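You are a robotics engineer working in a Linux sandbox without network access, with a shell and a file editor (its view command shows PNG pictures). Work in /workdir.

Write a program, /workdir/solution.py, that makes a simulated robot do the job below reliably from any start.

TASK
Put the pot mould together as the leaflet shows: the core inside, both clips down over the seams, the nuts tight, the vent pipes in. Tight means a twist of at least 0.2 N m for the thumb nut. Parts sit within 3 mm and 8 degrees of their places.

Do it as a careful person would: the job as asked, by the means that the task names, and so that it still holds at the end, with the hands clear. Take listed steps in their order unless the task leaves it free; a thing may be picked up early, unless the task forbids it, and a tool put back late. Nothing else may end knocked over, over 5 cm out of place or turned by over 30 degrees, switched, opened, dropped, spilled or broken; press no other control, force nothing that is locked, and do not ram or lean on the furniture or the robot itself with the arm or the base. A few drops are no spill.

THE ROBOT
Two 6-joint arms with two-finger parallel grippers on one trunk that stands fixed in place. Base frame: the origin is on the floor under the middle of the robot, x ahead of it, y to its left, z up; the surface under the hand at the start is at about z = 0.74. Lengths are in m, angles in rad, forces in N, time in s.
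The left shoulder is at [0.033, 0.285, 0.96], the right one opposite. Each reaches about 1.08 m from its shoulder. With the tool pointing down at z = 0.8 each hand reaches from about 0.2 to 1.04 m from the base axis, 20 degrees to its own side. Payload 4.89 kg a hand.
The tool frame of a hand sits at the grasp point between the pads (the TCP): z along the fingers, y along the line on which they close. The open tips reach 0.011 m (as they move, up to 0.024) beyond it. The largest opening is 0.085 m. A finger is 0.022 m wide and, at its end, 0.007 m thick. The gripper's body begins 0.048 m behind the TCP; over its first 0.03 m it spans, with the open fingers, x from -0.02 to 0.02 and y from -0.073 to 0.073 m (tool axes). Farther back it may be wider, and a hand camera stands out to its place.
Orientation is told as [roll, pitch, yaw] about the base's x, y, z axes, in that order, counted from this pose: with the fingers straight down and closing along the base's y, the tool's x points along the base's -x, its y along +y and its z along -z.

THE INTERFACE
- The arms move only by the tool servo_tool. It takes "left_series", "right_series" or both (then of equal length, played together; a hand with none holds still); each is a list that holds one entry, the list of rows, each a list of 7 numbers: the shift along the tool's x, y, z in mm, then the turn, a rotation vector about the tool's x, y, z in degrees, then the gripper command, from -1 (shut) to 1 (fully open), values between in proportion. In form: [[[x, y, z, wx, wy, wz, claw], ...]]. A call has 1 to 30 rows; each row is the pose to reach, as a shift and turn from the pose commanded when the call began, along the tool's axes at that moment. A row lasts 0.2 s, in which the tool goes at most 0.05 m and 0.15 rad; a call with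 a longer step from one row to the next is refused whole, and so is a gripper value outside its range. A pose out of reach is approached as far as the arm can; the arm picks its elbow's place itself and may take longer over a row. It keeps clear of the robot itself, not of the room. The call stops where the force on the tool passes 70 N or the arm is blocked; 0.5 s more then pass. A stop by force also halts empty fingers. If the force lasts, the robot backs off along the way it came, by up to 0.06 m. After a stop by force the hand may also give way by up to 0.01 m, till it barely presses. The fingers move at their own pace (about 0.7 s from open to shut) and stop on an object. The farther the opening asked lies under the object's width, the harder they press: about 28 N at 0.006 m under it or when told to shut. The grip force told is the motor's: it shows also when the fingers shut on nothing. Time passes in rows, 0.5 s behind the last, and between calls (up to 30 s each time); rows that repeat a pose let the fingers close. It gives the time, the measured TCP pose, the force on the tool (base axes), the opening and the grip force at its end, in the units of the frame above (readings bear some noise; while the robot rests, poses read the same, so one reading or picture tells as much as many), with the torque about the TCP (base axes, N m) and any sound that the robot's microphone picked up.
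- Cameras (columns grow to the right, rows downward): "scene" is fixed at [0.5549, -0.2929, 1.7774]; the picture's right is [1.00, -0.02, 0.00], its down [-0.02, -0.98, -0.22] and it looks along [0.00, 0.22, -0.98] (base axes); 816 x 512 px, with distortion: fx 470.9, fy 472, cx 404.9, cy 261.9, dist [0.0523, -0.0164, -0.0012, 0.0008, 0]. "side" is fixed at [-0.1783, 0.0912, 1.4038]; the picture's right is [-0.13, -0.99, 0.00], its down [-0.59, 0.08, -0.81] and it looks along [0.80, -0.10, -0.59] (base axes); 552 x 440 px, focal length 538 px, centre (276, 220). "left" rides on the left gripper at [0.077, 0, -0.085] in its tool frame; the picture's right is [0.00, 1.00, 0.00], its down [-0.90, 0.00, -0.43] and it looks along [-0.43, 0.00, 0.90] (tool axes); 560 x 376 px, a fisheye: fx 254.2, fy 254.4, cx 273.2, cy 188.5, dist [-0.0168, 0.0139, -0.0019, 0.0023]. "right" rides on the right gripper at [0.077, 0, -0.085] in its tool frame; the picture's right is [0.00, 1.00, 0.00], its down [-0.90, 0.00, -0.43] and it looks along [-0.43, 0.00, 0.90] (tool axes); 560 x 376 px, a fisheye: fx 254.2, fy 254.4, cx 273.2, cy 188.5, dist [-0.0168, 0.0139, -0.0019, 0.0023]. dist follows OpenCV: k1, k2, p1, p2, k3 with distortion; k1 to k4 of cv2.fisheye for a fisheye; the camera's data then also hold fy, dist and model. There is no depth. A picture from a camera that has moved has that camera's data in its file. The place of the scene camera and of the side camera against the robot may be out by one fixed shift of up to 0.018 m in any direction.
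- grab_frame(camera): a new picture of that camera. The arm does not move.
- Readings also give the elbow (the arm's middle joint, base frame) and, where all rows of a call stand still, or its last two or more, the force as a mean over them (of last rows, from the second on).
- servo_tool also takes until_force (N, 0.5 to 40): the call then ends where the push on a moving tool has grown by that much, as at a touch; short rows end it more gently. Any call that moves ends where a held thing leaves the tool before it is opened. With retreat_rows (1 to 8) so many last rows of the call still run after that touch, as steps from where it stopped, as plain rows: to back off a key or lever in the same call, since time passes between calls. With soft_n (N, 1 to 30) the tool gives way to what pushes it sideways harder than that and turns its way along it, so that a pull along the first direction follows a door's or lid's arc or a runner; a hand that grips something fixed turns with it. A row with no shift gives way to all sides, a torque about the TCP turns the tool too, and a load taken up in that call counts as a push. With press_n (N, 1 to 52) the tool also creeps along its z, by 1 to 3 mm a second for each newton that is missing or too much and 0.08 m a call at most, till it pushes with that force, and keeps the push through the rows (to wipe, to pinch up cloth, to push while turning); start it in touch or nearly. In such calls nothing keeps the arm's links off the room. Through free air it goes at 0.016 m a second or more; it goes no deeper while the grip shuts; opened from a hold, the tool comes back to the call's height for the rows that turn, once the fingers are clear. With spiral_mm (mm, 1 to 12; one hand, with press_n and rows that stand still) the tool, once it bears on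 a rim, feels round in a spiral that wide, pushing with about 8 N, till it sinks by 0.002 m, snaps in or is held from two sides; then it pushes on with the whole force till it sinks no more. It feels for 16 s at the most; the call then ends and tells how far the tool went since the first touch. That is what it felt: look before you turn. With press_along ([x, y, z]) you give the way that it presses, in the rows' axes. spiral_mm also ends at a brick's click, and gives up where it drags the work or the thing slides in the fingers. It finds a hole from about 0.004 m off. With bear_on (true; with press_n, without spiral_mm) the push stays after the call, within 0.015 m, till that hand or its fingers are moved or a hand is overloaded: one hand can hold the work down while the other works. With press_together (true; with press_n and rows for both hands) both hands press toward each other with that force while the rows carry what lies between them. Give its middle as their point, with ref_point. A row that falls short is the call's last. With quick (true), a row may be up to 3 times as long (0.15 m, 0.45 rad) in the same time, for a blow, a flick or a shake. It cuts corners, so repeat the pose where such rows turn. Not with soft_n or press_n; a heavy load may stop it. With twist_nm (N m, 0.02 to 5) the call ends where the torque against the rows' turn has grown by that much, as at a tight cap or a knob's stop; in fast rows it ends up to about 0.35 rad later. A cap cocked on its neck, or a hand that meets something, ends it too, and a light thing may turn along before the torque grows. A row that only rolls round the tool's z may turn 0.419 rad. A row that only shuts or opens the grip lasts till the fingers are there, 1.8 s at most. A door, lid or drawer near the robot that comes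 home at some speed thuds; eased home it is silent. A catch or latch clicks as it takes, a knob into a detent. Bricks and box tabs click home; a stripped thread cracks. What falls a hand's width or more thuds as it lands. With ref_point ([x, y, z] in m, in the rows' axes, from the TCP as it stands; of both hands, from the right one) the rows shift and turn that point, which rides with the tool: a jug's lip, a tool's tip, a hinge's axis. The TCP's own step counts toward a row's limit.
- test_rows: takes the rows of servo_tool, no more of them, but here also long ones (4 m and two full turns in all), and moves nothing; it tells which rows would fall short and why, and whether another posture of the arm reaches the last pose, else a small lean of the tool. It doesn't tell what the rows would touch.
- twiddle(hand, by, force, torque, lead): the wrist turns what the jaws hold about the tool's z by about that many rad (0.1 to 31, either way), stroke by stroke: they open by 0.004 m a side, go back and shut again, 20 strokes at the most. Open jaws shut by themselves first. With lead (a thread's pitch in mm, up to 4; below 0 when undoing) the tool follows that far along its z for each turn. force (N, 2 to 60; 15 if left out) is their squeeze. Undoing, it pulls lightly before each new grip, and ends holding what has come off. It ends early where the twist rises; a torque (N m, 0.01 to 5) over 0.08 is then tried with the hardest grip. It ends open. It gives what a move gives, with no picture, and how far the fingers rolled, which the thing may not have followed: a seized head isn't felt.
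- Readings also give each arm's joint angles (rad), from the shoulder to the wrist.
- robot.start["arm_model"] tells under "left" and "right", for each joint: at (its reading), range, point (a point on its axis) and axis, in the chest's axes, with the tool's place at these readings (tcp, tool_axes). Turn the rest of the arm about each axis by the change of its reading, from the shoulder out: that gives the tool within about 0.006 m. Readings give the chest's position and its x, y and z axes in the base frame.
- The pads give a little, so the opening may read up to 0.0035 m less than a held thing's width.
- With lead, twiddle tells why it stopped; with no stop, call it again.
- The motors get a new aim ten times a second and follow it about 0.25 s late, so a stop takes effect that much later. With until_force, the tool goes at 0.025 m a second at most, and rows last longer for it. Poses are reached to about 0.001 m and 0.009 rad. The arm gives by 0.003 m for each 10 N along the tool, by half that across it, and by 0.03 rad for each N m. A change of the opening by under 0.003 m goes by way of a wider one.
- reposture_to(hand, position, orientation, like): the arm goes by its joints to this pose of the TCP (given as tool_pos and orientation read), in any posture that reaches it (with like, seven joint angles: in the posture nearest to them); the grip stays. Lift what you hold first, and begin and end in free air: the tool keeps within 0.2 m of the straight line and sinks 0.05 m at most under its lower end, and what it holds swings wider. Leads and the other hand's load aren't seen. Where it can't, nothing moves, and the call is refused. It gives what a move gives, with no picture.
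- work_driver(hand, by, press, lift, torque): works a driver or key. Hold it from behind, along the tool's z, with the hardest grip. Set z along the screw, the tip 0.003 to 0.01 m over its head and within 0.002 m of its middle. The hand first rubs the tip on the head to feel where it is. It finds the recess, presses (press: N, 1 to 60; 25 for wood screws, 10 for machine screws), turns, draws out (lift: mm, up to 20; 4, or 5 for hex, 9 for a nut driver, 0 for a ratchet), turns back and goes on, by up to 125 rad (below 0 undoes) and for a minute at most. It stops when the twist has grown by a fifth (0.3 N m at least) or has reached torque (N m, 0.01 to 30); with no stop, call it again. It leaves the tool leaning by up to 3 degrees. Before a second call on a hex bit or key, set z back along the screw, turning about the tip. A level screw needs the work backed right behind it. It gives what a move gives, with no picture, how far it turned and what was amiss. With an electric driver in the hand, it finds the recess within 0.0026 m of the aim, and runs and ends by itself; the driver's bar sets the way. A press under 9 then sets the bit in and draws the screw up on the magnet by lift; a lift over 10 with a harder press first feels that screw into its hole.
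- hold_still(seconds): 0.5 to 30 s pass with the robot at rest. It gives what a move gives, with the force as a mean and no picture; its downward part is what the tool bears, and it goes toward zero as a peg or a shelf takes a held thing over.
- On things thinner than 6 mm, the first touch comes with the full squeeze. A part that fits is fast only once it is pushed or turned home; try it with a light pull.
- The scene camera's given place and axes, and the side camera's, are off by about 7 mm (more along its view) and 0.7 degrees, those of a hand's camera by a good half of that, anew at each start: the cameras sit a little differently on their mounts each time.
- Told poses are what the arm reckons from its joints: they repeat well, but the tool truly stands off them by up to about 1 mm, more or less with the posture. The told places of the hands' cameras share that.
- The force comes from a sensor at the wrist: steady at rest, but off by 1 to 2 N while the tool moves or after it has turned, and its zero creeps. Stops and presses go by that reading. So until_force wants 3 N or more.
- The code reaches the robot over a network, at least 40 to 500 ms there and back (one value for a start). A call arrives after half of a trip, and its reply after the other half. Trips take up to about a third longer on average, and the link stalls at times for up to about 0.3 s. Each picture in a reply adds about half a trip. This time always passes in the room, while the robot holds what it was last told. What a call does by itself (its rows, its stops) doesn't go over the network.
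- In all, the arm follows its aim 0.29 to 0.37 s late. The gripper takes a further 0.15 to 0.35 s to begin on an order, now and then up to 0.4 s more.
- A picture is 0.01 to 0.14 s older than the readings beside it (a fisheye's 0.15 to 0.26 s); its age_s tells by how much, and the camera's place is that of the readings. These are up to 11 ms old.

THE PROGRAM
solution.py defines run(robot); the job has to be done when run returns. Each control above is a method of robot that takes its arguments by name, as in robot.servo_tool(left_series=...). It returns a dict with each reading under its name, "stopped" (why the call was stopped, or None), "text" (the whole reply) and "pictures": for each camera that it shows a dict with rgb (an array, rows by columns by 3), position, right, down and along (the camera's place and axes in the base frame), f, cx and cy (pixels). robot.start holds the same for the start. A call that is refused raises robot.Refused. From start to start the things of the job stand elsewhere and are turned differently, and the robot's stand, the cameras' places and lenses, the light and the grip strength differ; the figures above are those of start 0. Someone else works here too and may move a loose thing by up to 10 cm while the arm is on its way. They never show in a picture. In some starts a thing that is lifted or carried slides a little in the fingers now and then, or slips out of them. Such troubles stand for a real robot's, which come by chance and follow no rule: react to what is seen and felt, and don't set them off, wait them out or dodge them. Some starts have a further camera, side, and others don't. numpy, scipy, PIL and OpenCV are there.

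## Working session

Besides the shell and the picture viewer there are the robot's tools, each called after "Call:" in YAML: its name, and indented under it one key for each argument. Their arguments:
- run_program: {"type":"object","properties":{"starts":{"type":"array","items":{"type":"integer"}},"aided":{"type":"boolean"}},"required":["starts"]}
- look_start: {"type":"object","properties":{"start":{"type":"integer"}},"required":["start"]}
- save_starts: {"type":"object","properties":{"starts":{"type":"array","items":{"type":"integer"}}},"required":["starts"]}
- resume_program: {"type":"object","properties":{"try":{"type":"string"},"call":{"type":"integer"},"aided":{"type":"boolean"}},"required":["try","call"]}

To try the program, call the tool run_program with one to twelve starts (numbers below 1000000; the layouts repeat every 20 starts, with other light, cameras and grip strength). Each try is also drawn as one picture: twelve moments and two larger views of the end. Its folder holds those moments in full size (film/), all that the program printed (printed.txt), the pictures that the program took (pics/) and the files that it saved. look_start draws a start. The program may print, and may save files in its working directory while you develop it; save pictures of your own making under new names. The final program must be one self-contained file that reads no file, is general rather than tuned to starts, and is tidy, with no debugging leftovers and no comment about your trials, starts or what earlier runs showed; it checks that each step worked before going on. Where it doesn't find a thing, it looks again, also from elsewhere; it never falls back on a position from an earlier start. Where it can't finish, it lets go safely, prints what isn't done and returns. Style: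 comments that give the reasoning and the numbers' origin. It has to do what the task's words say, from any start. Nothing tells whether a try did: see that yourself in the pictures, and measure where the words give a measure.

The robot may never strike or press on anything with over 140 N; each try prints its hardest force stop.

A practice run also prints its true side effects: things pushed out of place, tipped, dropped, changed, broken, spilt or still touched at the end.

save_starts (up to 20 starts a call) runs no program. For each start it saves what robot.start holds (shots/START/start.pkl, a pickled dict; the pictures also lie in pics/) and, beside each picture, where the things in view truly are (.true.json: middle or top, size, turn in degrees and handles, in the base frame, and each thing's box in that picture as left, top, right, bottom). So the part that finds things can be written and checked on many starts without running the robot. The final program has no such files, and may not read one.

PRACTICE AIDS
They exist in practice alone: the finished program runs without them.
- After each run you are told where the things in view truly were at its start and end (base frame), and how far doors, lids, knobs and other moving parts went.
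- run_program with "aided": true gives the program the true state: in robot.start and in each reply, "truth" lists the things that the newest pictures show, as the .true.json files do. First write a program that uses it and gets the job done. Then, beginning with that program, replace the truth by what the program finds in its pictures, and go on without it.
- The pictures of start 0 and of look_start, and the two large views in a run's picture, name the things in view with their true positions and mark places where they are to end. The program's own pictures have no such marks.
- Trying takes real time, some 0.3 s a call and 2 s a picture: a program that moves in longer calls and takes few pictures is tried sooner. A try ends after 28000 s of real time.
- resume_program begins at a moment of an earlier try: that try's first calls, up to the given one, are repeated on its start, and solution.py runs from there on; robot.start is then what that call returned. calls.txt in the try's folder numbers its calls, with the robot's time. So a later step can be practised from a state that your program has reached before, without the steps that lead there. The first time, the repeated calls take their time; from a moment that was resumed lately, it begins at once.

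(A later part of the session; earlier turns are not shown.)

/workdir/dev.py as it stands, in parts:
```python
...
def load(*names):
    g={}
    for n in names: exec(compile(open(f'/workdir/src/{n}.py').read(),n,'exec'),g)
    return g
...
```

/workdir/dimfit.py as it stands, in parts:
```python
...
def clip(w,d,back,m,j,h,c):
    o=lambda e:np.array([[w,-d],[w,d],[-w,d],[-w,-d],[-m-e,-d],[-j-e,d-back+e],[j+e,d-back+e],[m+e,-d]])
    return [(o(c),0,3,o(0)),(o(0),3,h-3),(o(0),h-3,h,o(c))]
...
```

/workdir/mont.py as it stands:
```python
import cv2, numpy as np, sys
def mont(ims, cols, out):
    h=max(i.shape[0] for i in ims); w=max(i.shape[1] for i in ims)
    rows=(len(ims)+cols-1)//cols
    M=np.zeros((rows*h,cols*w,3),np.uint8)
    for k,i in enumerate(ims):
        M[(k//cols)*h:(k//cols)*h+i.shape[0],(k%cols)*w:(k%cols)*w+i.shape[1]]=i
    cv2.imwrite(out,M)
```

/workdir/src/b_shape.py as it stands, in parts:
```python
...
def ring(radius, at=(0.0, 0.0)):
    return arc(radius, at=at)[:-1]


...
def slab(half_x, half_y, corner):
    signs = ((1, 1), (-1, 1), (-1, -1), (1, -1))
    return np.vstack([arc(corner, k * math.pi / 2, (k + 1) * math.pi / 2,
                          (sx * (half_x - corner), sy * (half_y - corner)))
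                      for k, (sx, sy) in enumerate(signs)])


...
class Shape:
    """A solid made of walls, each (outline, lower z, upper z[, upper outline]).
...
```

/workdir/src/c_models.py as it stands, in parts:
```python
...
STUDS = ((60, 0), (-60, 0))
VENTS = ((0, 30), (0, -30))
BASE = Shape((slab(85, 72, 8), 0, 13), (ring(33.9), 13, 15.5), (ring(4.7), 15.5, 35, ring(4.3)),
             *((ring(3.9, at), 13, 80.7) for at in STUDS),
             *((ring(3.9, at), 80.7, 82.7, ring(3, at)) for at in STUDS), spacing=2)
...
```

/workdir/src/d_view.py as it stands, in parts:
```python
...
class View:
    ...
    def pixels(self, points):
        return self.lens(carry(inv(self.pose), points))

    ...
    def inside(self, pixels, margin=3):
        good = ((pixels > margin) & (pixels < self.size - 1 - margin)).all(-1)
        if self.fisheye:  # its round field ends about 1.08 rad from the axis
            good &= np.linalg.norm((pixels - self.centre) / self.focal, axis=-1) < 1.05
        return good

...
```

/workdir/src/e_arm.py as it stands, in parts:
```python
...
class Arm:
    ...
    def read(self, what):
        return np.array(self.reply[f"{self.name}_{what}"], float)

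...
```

View /workdir/v/survey_scenes.png

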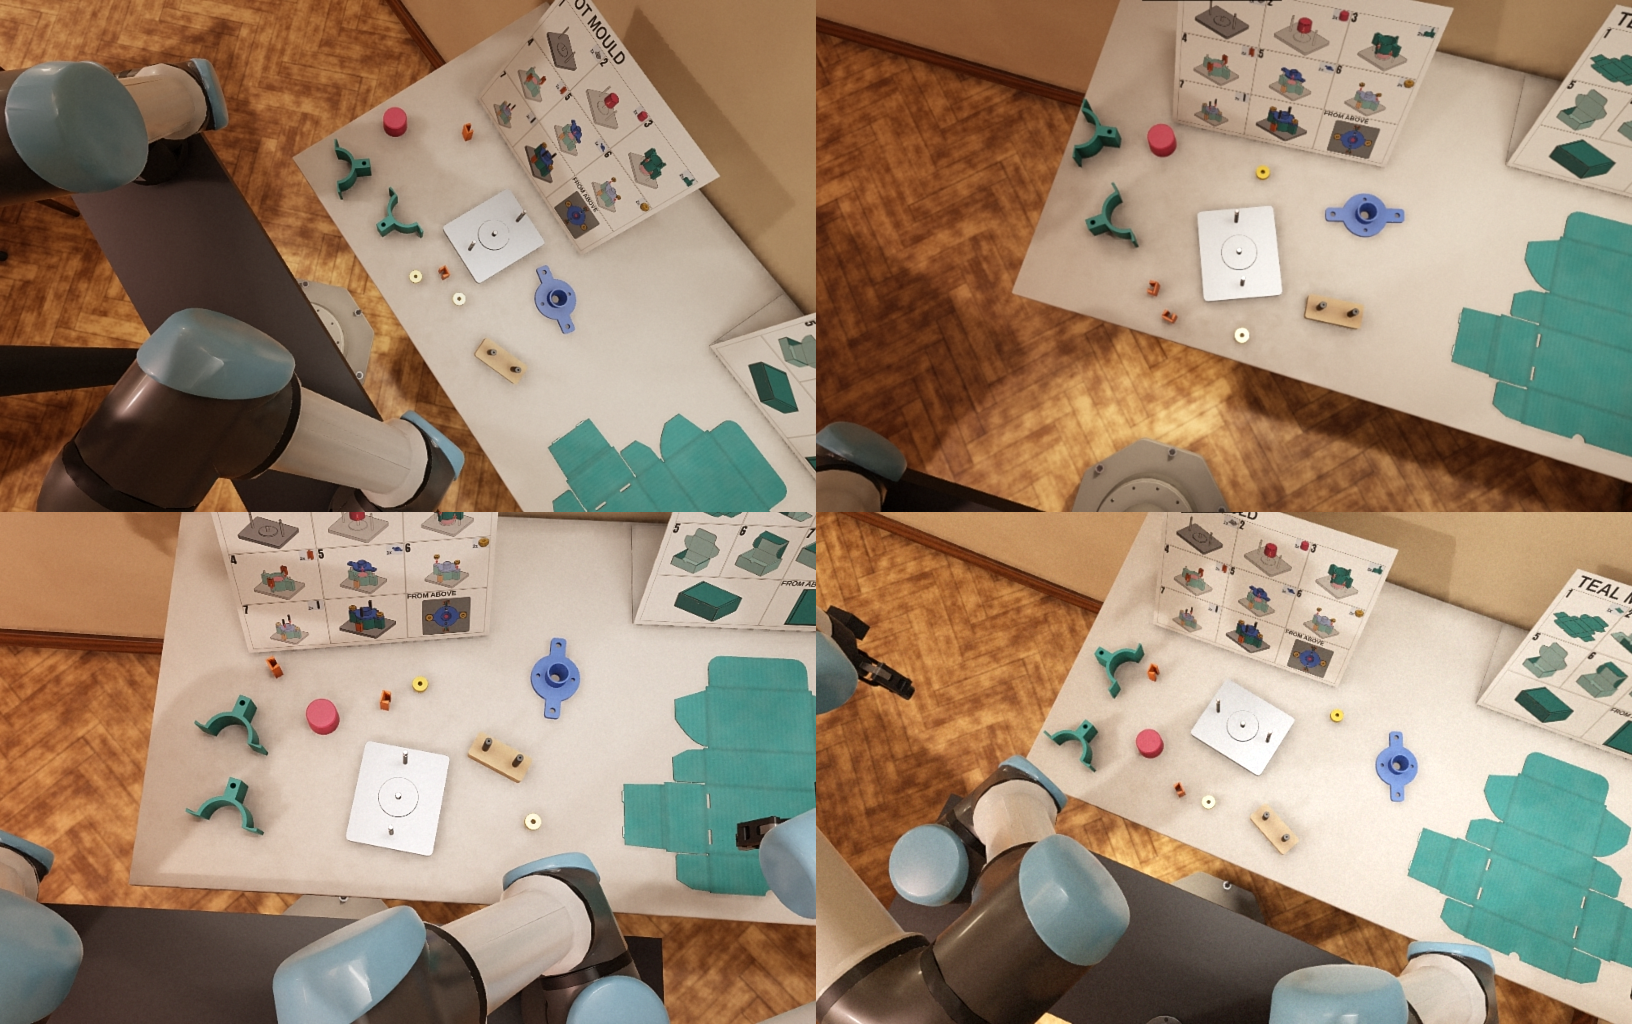

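View /workdir/v/all_scenes.png

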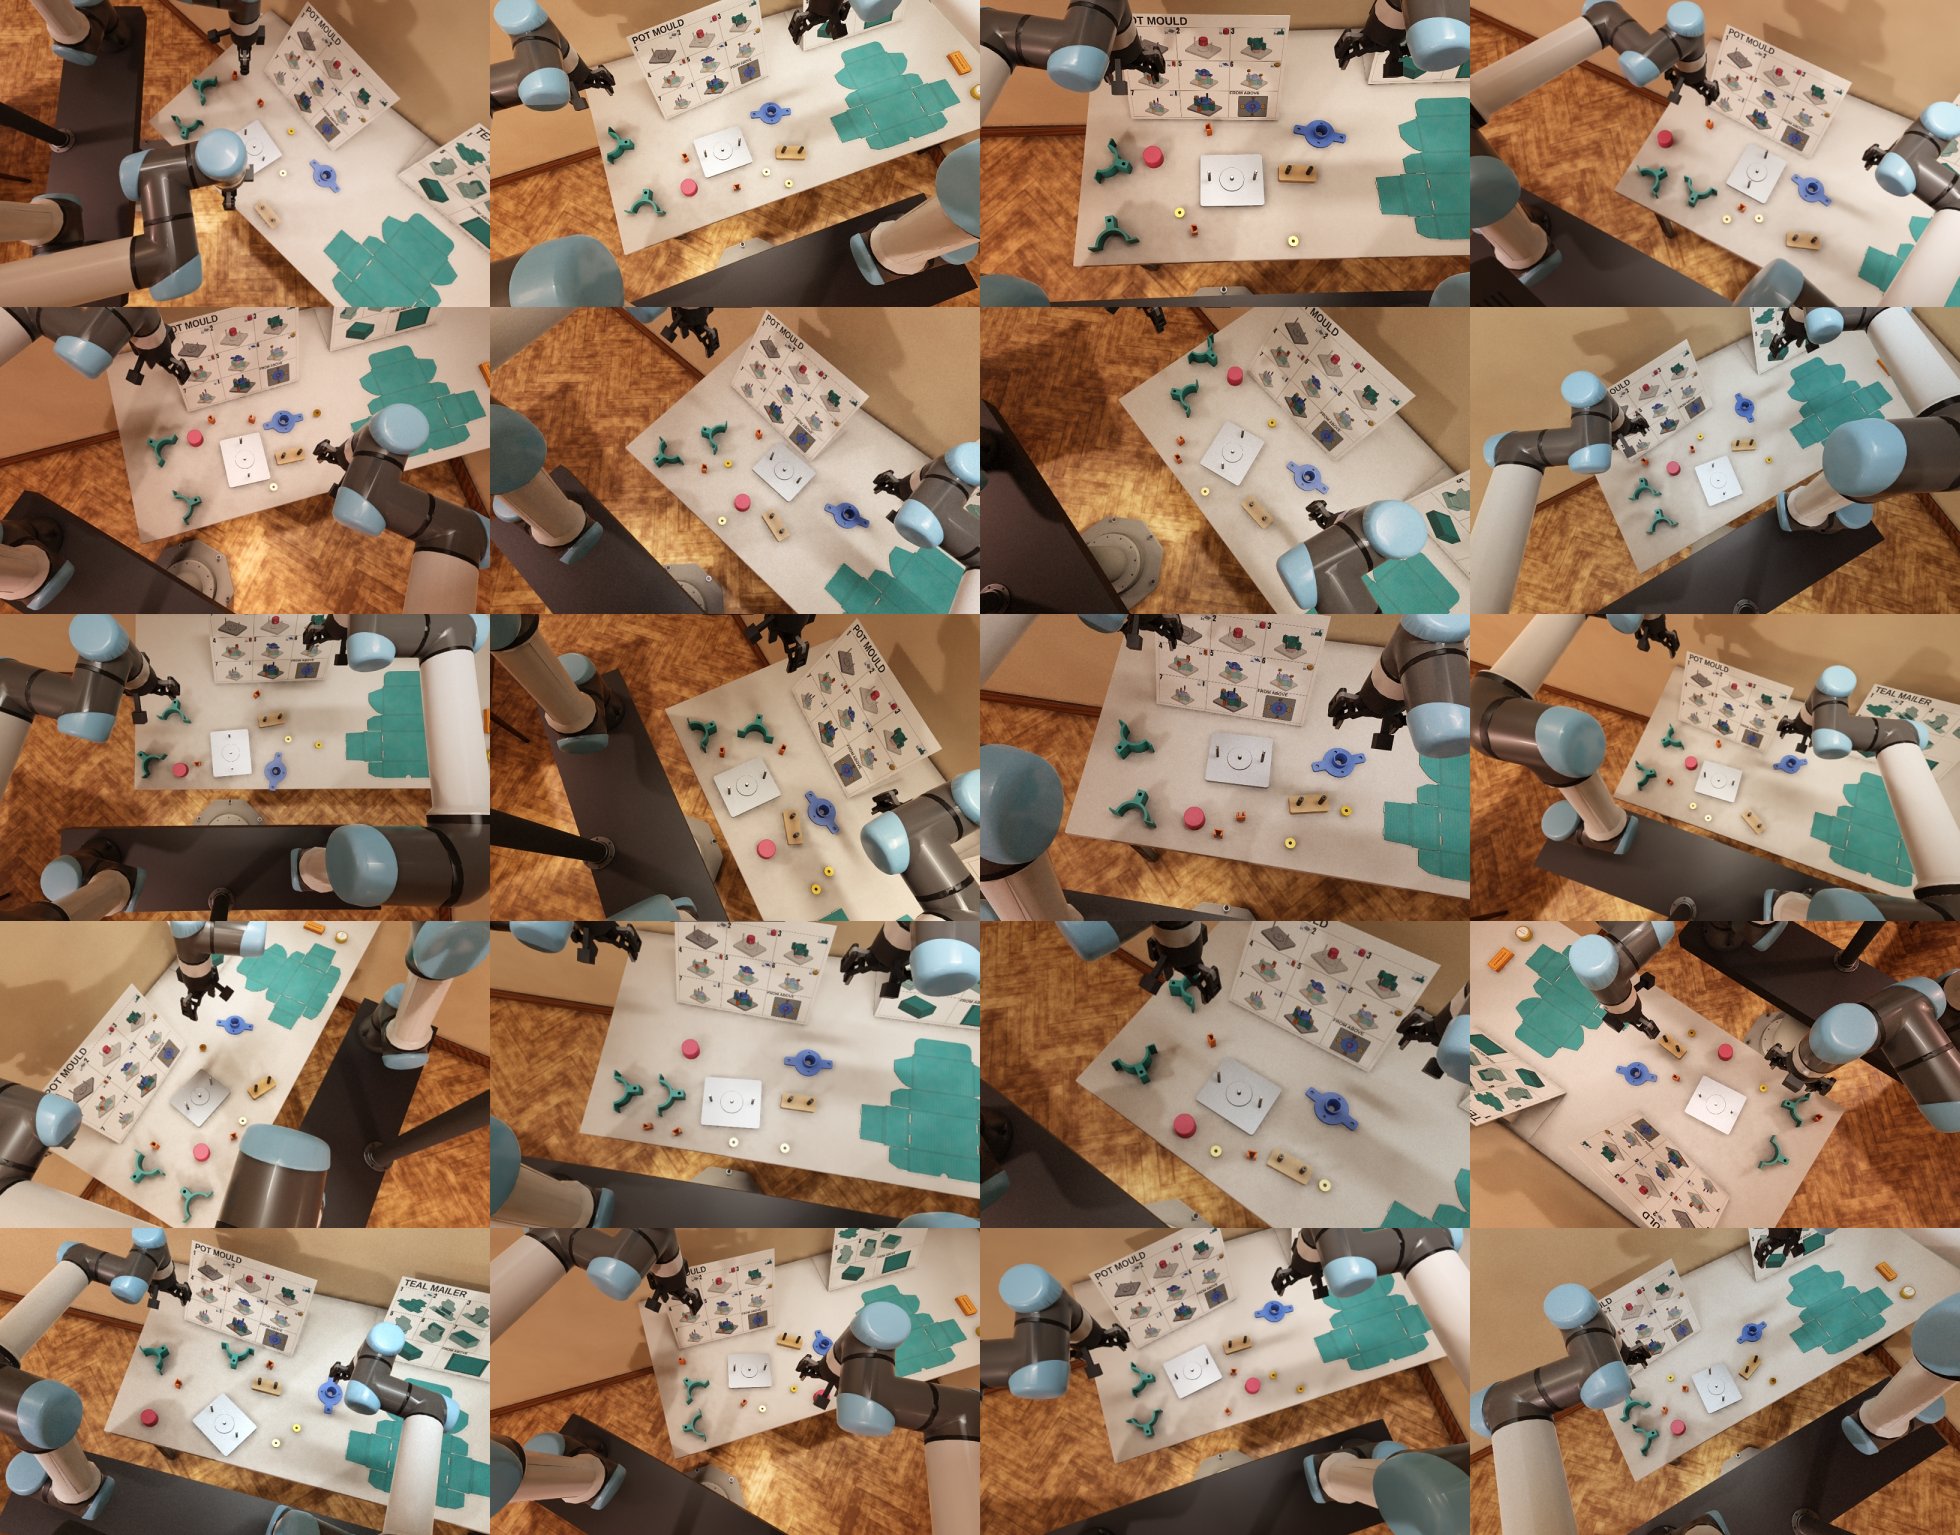

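```bash
cd /workdir; cat > /tmp/s3.py <<'E'
import pickle,json,glob,numpy as np
for s in range(20):
    T={}
    for f in glob.glob(f'/workdir/shots/{s}/pics/*.true.json'):
        d=json.load(open(f))
        for t in (d if isinstance(d,list) else d['things']):
            T[(t['name'],tuple(np.round(t.get('centre',t.get('top',[0,0,0])),2)))]=t
    for k,t in T.items():
        if 'leaflet' in k[0] or (s==0): print(s,{a:b for a,b in t.items() if a!='box'})
E
python3 /tmp/s3.py | cut -c1-260; cat runs/005_start1/printed.txt | cut -c1-220 | head -70
```

```text
0 {'name': 'mould base', 'centre': [0.601, -0.022, 0.781], 'size': [0.17, 0.144, 0.083], 'yaw': -58.0, 'tilt': 0, 'foot_top_z': [0.74, 0.823]}
0 {'name': 'mould core', 'centre': [0.432, -0.073, 0.759], 'size': [0.054, 0.054, 0.038], 'yaw': -157.0, 'tilt': 0, 'foot_top_z': [0.74, 0.778]}
0 {'name': 'mould half', 'centre': [0.402, 0.219, 0.765], 'size': [0.072, 0.118, 0.05], 'yaw': 150.0, 'tilt': 0, 'foot_top_z': [0.74, 0.79]}
0 {'name': 'seam clip', 'centre': [0.63, 0.152, 0.76], 'size': [0.022, 0.015, 0.04], 'yaw': -52.0, 'tilt': 0, 'foot_top_z': [0.74, 0.78]}
0 {'name': 'mould half', 'centre': [0.344, 0.05, 0.765], 'size': [0.072, 0.118, 0.05], 'yaw': -101.0, 'tilt': 0, 'foot_top_z': [0.74, 0.79]}
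0 {'name': 'seam clip', 'centre': [0.531, 0.269, 0.76], 'size': [0.022, 0.015, 0.04], 'yaw': 72.0, 'tilt': 0, 'foot_top_z': [0.74, 0.78]}
0 {'name': 'pouring plate', 'centre': [0.86, -0.136, 0.755], 'size': [0.146, 0.082, 0.03], 'yaw': 127.0, 'tilt': 0, 'foot_top_z': [0.74, 0.77]}
0 {'name': 'vent pipe', 'centre': [0.625, -0.249, 0.778], 'size': [0.012, 0.012, 0.053], 'yaw': 129.0, 'tilt': 0, 'foot_top_z': [0.752, 0.805]}
0 {'name': 'vent pipe', 'centre': [0.66, -0.293, 0.778], 'size': [0.012, 0.012, 0.053], 'yaw': 129.0, 'tilt': 0, 'foot_top_z': [0.752, 0.805]}
0 {'name': 'thumb nut', 'centre': [0.705, -0.124, 0.747], 'size': [0.027, 0.027, 0.015], 'yaw': -74.0, 'tilt': 0, 'foot_top_z': [0.74, 0.755]}
0 {'name': 'thumb nut', 'centre': [0.744, 0.037, 0.747], 'size': [0.027, 0.027, 0.015], 'yaw': -14.0, 'tilt': 0, 'foot_top_z': [0.74, 0.755]}
0 {'name': 'leaflet', 'centre': [0.851, 0.184, 0.873], 'size': [0.42, 0.193, 0.265], 'yaw': -54.0, 'tilt': 0, 'foot_top_z': [0.74, 1.005]}
0 {'name': 'pipe rack', 'centre': [0.642, -0.271, 0.75], 'size': [0.1, 0.044, 0.02], 'yaw': -51.0, 'tilt': 0, 'foot_top_z': [0.74, 0.76]}
1 {'name': 'leaflet', 'centre': [0.813, -0.061, 0.873], 'size': [0.42, 0.193, 0.265], 'yaw': -83.0, 'tilt': 0, 'foot_top_z': [0.74, 1.005]}
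2 {'name': 'leaflet', 'centre': [0.739, 0.038, 0.873], 'size': [0.42, 0.193, 0.265], 'yaw': -92.0, 'tilt': 0, 'foot_top_z': [0.74, 1.005]}
4 {'name': 'leaflet', 'centre': [0.874, 0.194, 0.873], 'size': [0.42, 0.193, 0.265], 'yaw': -43.0, 'tilt': 0, 'foot_top_z': [0.74, 1.005]}
7 {'name': 'leaflet', 'centre': [0.727, -0.067, 0.873], 'size': [0.42, 0.193, 0.265], 'yaw': -82.0, 'tilt': 0, 'foot_top_z': [0.74, 1.005]}
7 {'name': 'leaflet', 'centre': [0.791, -0.75, 0.873], 'size': [0.42, 0.193, 0.265], 'yaw': -90.0, 'tilt': 0, 'foot_top_z': [0.74, 1.005]}
8 {'name': 'leaflet', 'centre': [0.802, -0.179, 0.873], 'size': [0.42, 0.193, 0.265], 'yaw': -88.0, 'tilt': 0, 'foot_top_z': [0.74, 1.005]}
9 {'name': 'leaflet', 'centre': [0.754, 0.037, 0.873], 'size': [0.42, 0.193, 0.265], 'yaw': -94.0, 'tilt': 0, 'foot_top_z': [0.74, 1.005]}
10 {'name': 'leaflet', 'centre': [0.79, 0.066, 0.873], 'size': [0.42, 0.193, 0.265], 'yaw': -91.0, 'tilt': 0, 'foot_top_z': [0.74, 1.005]}
11 {'name': 'leaflet', 'centre': [0.7, 0.088, 0.873], 'size': [0.42, 0.193, 0.265], 'yaw': -94.0, 'tilt': 0, 'foot_top_z': [0.74, 1.005]}
12 {'name': 'leaflet', 'centre': [0.76, 0.151, 0.873], 'size': [0.42, 0.193, 0.265], 'yaw': -88.0, 'tilt': 0, 'foot_top_z': [0.74, 1.005]}
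13 {'name': 'leaflet', 'centre': [0.787, 0.021, 0.873], 'size': [0.42, 0.193, 0.265], 'yaw': -92.0, 'tilt': 0, 'foot_top_z': [0.74, 1.005]}
14 {'name': 'leaflet', 'centre': [0.832, -0.01, 0.873], 'size': [0.42, 0.193, 0.265], 'yaw': -86.0, 'tilt': 0, 'foot_top_z': [0.74, 1.005]}
16 {'name': 'leaflet', 'centre': [0.787, 0.023, 0.873], 'size': [0.42, 0.193, 0.265], 'yaw': -96.0, 'tilt': 0, 'foot_top_z': [0.74, 1.005]}
17 {'name': 'leaflet', 'centre': [0.788, 0.286, 0.873], 'size': [0.42, 0.193, 0.265], 'yaw': -47.0, 'tilt': 0, 'foot_top_z': [0.74, 1.005]}
cal view [-1.62  2.68  0.  ] 0.71
cal view [-2.48  0.45  0.  ] 0.76
cal view [-0.7  -1.03  0.  ] 0.65
cal view [0.91 0.08 0.  ] 0.69
mount [1.32 0.38 0.99] [1.55 1.9  3.53] 0.7403934597969055
B [513.23 -16.05 740.  ] -89.34222236404446
cal view [0.83 1.86 0.  ] 0.84
cal view [-0.83  1.84  0.  ] 0.83
cal view [-1.19 -0.81  0.  ] 0.84
cal view [ 0.12 -1.57  0.  ] 0.74
mount [-2.68  0.49  0.95] [-2.21  5.66  7.62] 0.8412810564041138
B [513.34 -15.7  740.  ] -89.78921926288209
== core left wrist 4.440892098500626e-16 -1.0146908796178353
  part [428.15 129.13 740.  ] 0.8047820925712585 370
   shut pos [428.2 129.4 769.9] F [-0.1, 0.0, 0.4] T [0.01, -0.04, 0.0] w 52.5 | []
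  held [ 0.15  0.23 29.94] [ 0.  0. 30.] 0.5344615578651428 332
  in hand [-0.21 -0.04  0.47] [ 0.02  1.27 -0.2 ] 0.68 foot [ 0.45 -0.05  0.46]
  base [-0.42 -0.68  0.01] 0.75 401
   hover pos [512.9 -16.9 809.4] F [0.3, -0.8, 0.6] T [0.09, 0.09, -0.03] w 52.5 | []
   err [ 0.24 -0.46 -0.54]
   down pos [514.1 -16.2 802.3] F [0.0, 1.4, -0.3] T [-0.03, -0.04, 0.0] w 52.5 | ["stopped in row 5 (left hand): the force on the tool changed by as much as was asked; the commanded pose now lies on the row's line, as f
   gap 16.857865389652147 off [ 1.44  0.24 16.86]
   spiral pos [514.5 -16.2 788. ] F [-0.3, 1.3, 0.0] T [0.01, -0.06, 0.01] w 52.5 | ['the left tool went since the first touch: [0.0006, 0.0, -0.0001]', 'stopped in row 3 (left hand): it sank and bears again, or is held 
   gap 2.557865389652079 off [1.84 0.24 2.56]
   down pos [514.5 -16.2 788. ] F [0.2, 0.1, 0.2] T [-0.03, 0.04, -0.01] w 52.5 | ["stopped in row 3 (left hand): the force on the tool changed by as much as was asked; the commanded pose now lies on the row's line, as f
   gap 2.557865389652079 off [0.   0.   2.56]
   spiral pos [513.8 -15.8 788.1] F [0.7, -0.3, 1.0] T [0.01, 0.01, -0.01] w 52.5 | ['the left tool went since the first touch: [-0.0008, 0.0004, 0.0001]', 'stopped in row 3 (left hand): it sank and bears again, or is he
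   gap 2.657865389652102 off [-0.7   0.4   2.66]
   down pos [513.9 -15.9 788.1] F [0.3, 0.1, -0.1] T [-0.03, -0.06, 0.01] w 52.5 | ["stopped in row 3 (left hand): the force on the tool changed by as much as was asked; the commanded pose now lies on the row's line, as 
   gap 2.657865389652102 off [ 0.1  -0.1   2.66]
   spiral pos [513.9 -15.7 787.9] F [0.1, -1.7, 7.6] T [-0.04, 0.01, 0.06] w 52.5 | ['the left tool went since the first touch: [-0.0001, 0.0001, -0.0001]']
   gap 2.45786538965217 off [0.1  0.1  2.46]
   open pos [513.9 -15.7 787.9] F [-0.1, 0.3, -0.5] T [-0.06, -0.04, 0.0] w 67.6 | []
  after: base [ 0.35  0.28 -0.  ] part [-0.62 -0.41  3.78] [ 0.02  0.36 -0.  ] 0.8
== half left wrist -0.29840310538262216 -0.9271401280498043
  part [393.65 281.29 740.  ] 0.8102887272834778 464
   shut pos [448.2 261.2 778.9] F [-0.3, -0.2, -1.1] T [0.03, -0.04, 0.03] w 20.0 | []
  held [57.56 -0.11 38.79] [58.  0. 38.] 0.6918641328811646 470
  in hand [-0.17 -0.01  0.75] [-0.1   0.02 -0.01] 0.86 foot [-0.16  0.05  0.73]
  base [-0.62 -0.03  0.  ] 0.55 533
   hover pos [514.6 -73.8 866.7] F [0.2, -0.1, -0.8] T [0.0, 0.03, 0.01] w 20.0 | []
   err [1.14 0.31 0.25]
   down pos [514.1 -73.9 792.9] F [0.7, -0.1, 1.4] T [-0.04, 0.03, 0.01] w 20.0 | ["stopped in row 21 (left hand): the force on the tool changed by as much as was asked; the commanded pose now lies on the row's line, as 
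   gap 1.151608871664621 off [0.64 0.21 1.15]
   spiral pos [514.2 -73.1 792.9] F [0.4, -0.6, 0.8] T [0.04, -0.04, -0.01] w 20.0 | ['the left tool went since the first touch: [0.0, 0.0009, 0.0]', 'stopped in row 3 (left hand): it sank and bears again, or is held fro
   gap 1.151608871664621 off [0.74 1.01 1.15]
   down pos [514.1 -73.1 792.9] F [0.1, 0.2, 0.0] T [-0.11, 0.0, -0.02] w 20.0 | ["stopped in row 2 (left hand): the force on the tool changed by as much as was asked; the commanded pose now lies on the row's line, as fa
   gap 1.151608871664621 off [-0.1   0.    1.15]
   spiral pos [515.2 -73.8 792.7] F [-0.9, 1.4, 0.3] T [-0.16, 0.02, 0.0] w 20.0 | ['the left tool went since the first touch: [0.001, -0.0008, 0.0]', 'stopped in row 3 (left hand): it sank and bears again, or is held fr
   gap 0.9516088716644617 off [ 1.   -0.7   0.95]
   open pos [515.2 -73.8 792.7] F [-0.1, 0.8, 0.0] T [-0.11, 0.0, -0.01] w 33.9 | []
  after: base [ 0.09  0.2  -0.  ] part [ 0.63  0.65 -0.81] [-0.   -0.06 -0.03] 0.7
== half left wrist 1.321515515662468 -1.0879889253020605
  part [651.9  336.52 740.  ] 0.8997208476066589 259
   shut pos [636.6 280.  778.6] F [0.0, 1.4, -2.6] T [-0.15, -0.13, 0.08] w 20.0 | []
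  held [-57.73  -0.44  38.69] [-58.  -0.  38.] 0.8233919739723206 109
  in hand [-0.76 -0.08  0.82] [ 0.06  1.08 -0.02] 0.86 foot [-0.02 -0.1   1.91]
  base [ 0.78 -0.3  -0.  ] 0.77 452
   hover pos [512.7  41.9 866.6] F [0.5, 0.9, 0.0] T [-0.1, 0.08, -0.02] w 20.0 | []
   err [ 0.01 -0.11  0.37]
   down pos [513.1  42.3 850.6] F [-0.8, -0.1, 0.3] T [-0.01, -0.13, 0.02] w 20.0 | ["stopped in row 7 (left hand): the force on the tool changed by as much as was asked; the commanded pose now lies on the row's line, as
   gap 59.07404529604912 off [ 0.41  0.29 59.07]
   spiral pos [513.8  42.2 792.9] F [0.0, -0.5, -0.3] T [0.11, 0.04, 0.03] w 20.0 | ['the left tool went since the first touch: [0.0008, -0.0001, -0.058]', 'stopped in row 3 (left hand): it sank and bears again, or is he
   gap 1.3740452960491893 off [1.11 0.19 1.37]
   down pos [513.8  42.2 792.9] F [0.2, -0.8, 0.8] T [0.1, 0.0, -0.01] w 20.0 | ["stopped in row 2 (left hand): the force on the tool changed by as much as was asked; the commanded pose now lies on the row's line, as far
   gap 1.3740452960491893 off [0.   0.   1.37]
   spiral pos [513.1  41.4 792.9] F [-0.3, 0.8, -0.3] T [-0.09, -0.18, 0.02] w 20.0 | ['the left tool went since the first touch: [-0.0006, -0.0006, 0.0]', 'stopped in row 3 (left hand): it sank and bears again, or is he
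   gap 1.3740452960491893 off [-0.7  -0.8   1.37]
   down pos [513.3  41.5 792.9] F [0.3, -0.5, -0.7] T [0.11, 0.0, 0.0] w 20.0 | ["stopped in row 2 (left hand): the force on the tool changed by as much as was asked; the commanded pose now lies on the row's line, as far
   gap 1.3740452960491893 off [0.2  0.1  1.37]
```

```bash
cd /workdir; python3 - <<'E'
import re
p='src/c_models.py'; s=open(p).read()
s=s.replace("""BASE = Shape((slab(85, 72, 8), 0, 13), (ring(33.9), 13, 15.5), (ring(4.7), 15.5, 35, ring(4.3)),
             *((ring(3.9, at), 13, 80.7) for at in STUDS),""","""BASE = Shape((slab(85, 72, 8), 0, 14), (ring(33.9), 14, 18), (ring(4.7), 18, 36, ring(4.3)),
             *((ring(3.9, at), 14, 80.7) for at in STUDS),""")
s=s.replace("7.5","8")
open(p,'w').write(s)
E
cat > data.py <<'E'
import pickle,json,glob,math,numpy as np
def truths(items):
    T={}
    for t in items:
        if 'yaw' in t and 'centre' in t and 'foot_top_z' in t: T[(t['name'],tuple(np.round(t['centre'],3)))]=t
    return list(T.values())
def layout(s):
    it=[]
    for f in glob.glob(f'/workdir/shots/{s%20}/pics/*.true.json'):
        d=json.load(open(f)); it+=d if isinstance(d,list) else d['things']
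    return it
def pictures(shots=True):
    for s in (20,23,25,26,27,32):
        log,truth,start=pickle.load(open(f'/workdir/runs/006_start{s}/log.pkl','rb'))
        for k,(n,p,tool) in enumerate(log): yield f'{s}_{k}{n}',n,p,truths(truth+layout(s))
    if shots:
      for s in range(20):
        d=pickle.load(open(f'/workdir/shots/{s}/start.pkl','rb'))
        for n,p in d['pictures'].items(): yield f'{s}_{n}',n,p,truths(layout(s))
E
cat > /tmp/s4.py <<'E'
import sys; sys.path.insert(0,'/workdir')
from dev import *; import data, numpy as np, cv2
g=load('a_geom','b_shape','c_models','d_view')
rows={}
crops={}
for tag,n,p,T in data.pictures():
    v=g['View'](p); rgb=v.smooth; top,low=rgb.max(2),rgb.min(2)
    pale=(low>0.62*top)&(top>110)&(top<250)
    if pale.sum()<500: continue
    white=np.median(rgb[pale],0)
    bal=rgb/white
    for t in T:
        if t['name'] not in ('thumb nut','seam clip','pipe rack','vent pipe'): continue
        c=np.array(t['centre'])*1000; px=v.pixels(c[None])[0]
        if not v.inside(px[None],25)[0] or g['carry'](g['inv'](v.pose),c)[2]<0: continue
        x,y=px.astype(int)
        crops.setdefault(t['name'],[]).append(cv2.resize(np.clip(bal[y-22:y+22,x-22:x+22,::-1]*190,0,255).astype(np.uint8),None,fx=2,fy=2))
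for k,c in crops.items(): print(k,len(c))
mont(crops['thumb nut'][:200],20,'/workdir/v/nuts.png')
E
python3 /tmp/s4.py
```

```text
seam clip 204
vent pipe 200
thumb nut 192
pipe rack 81
```

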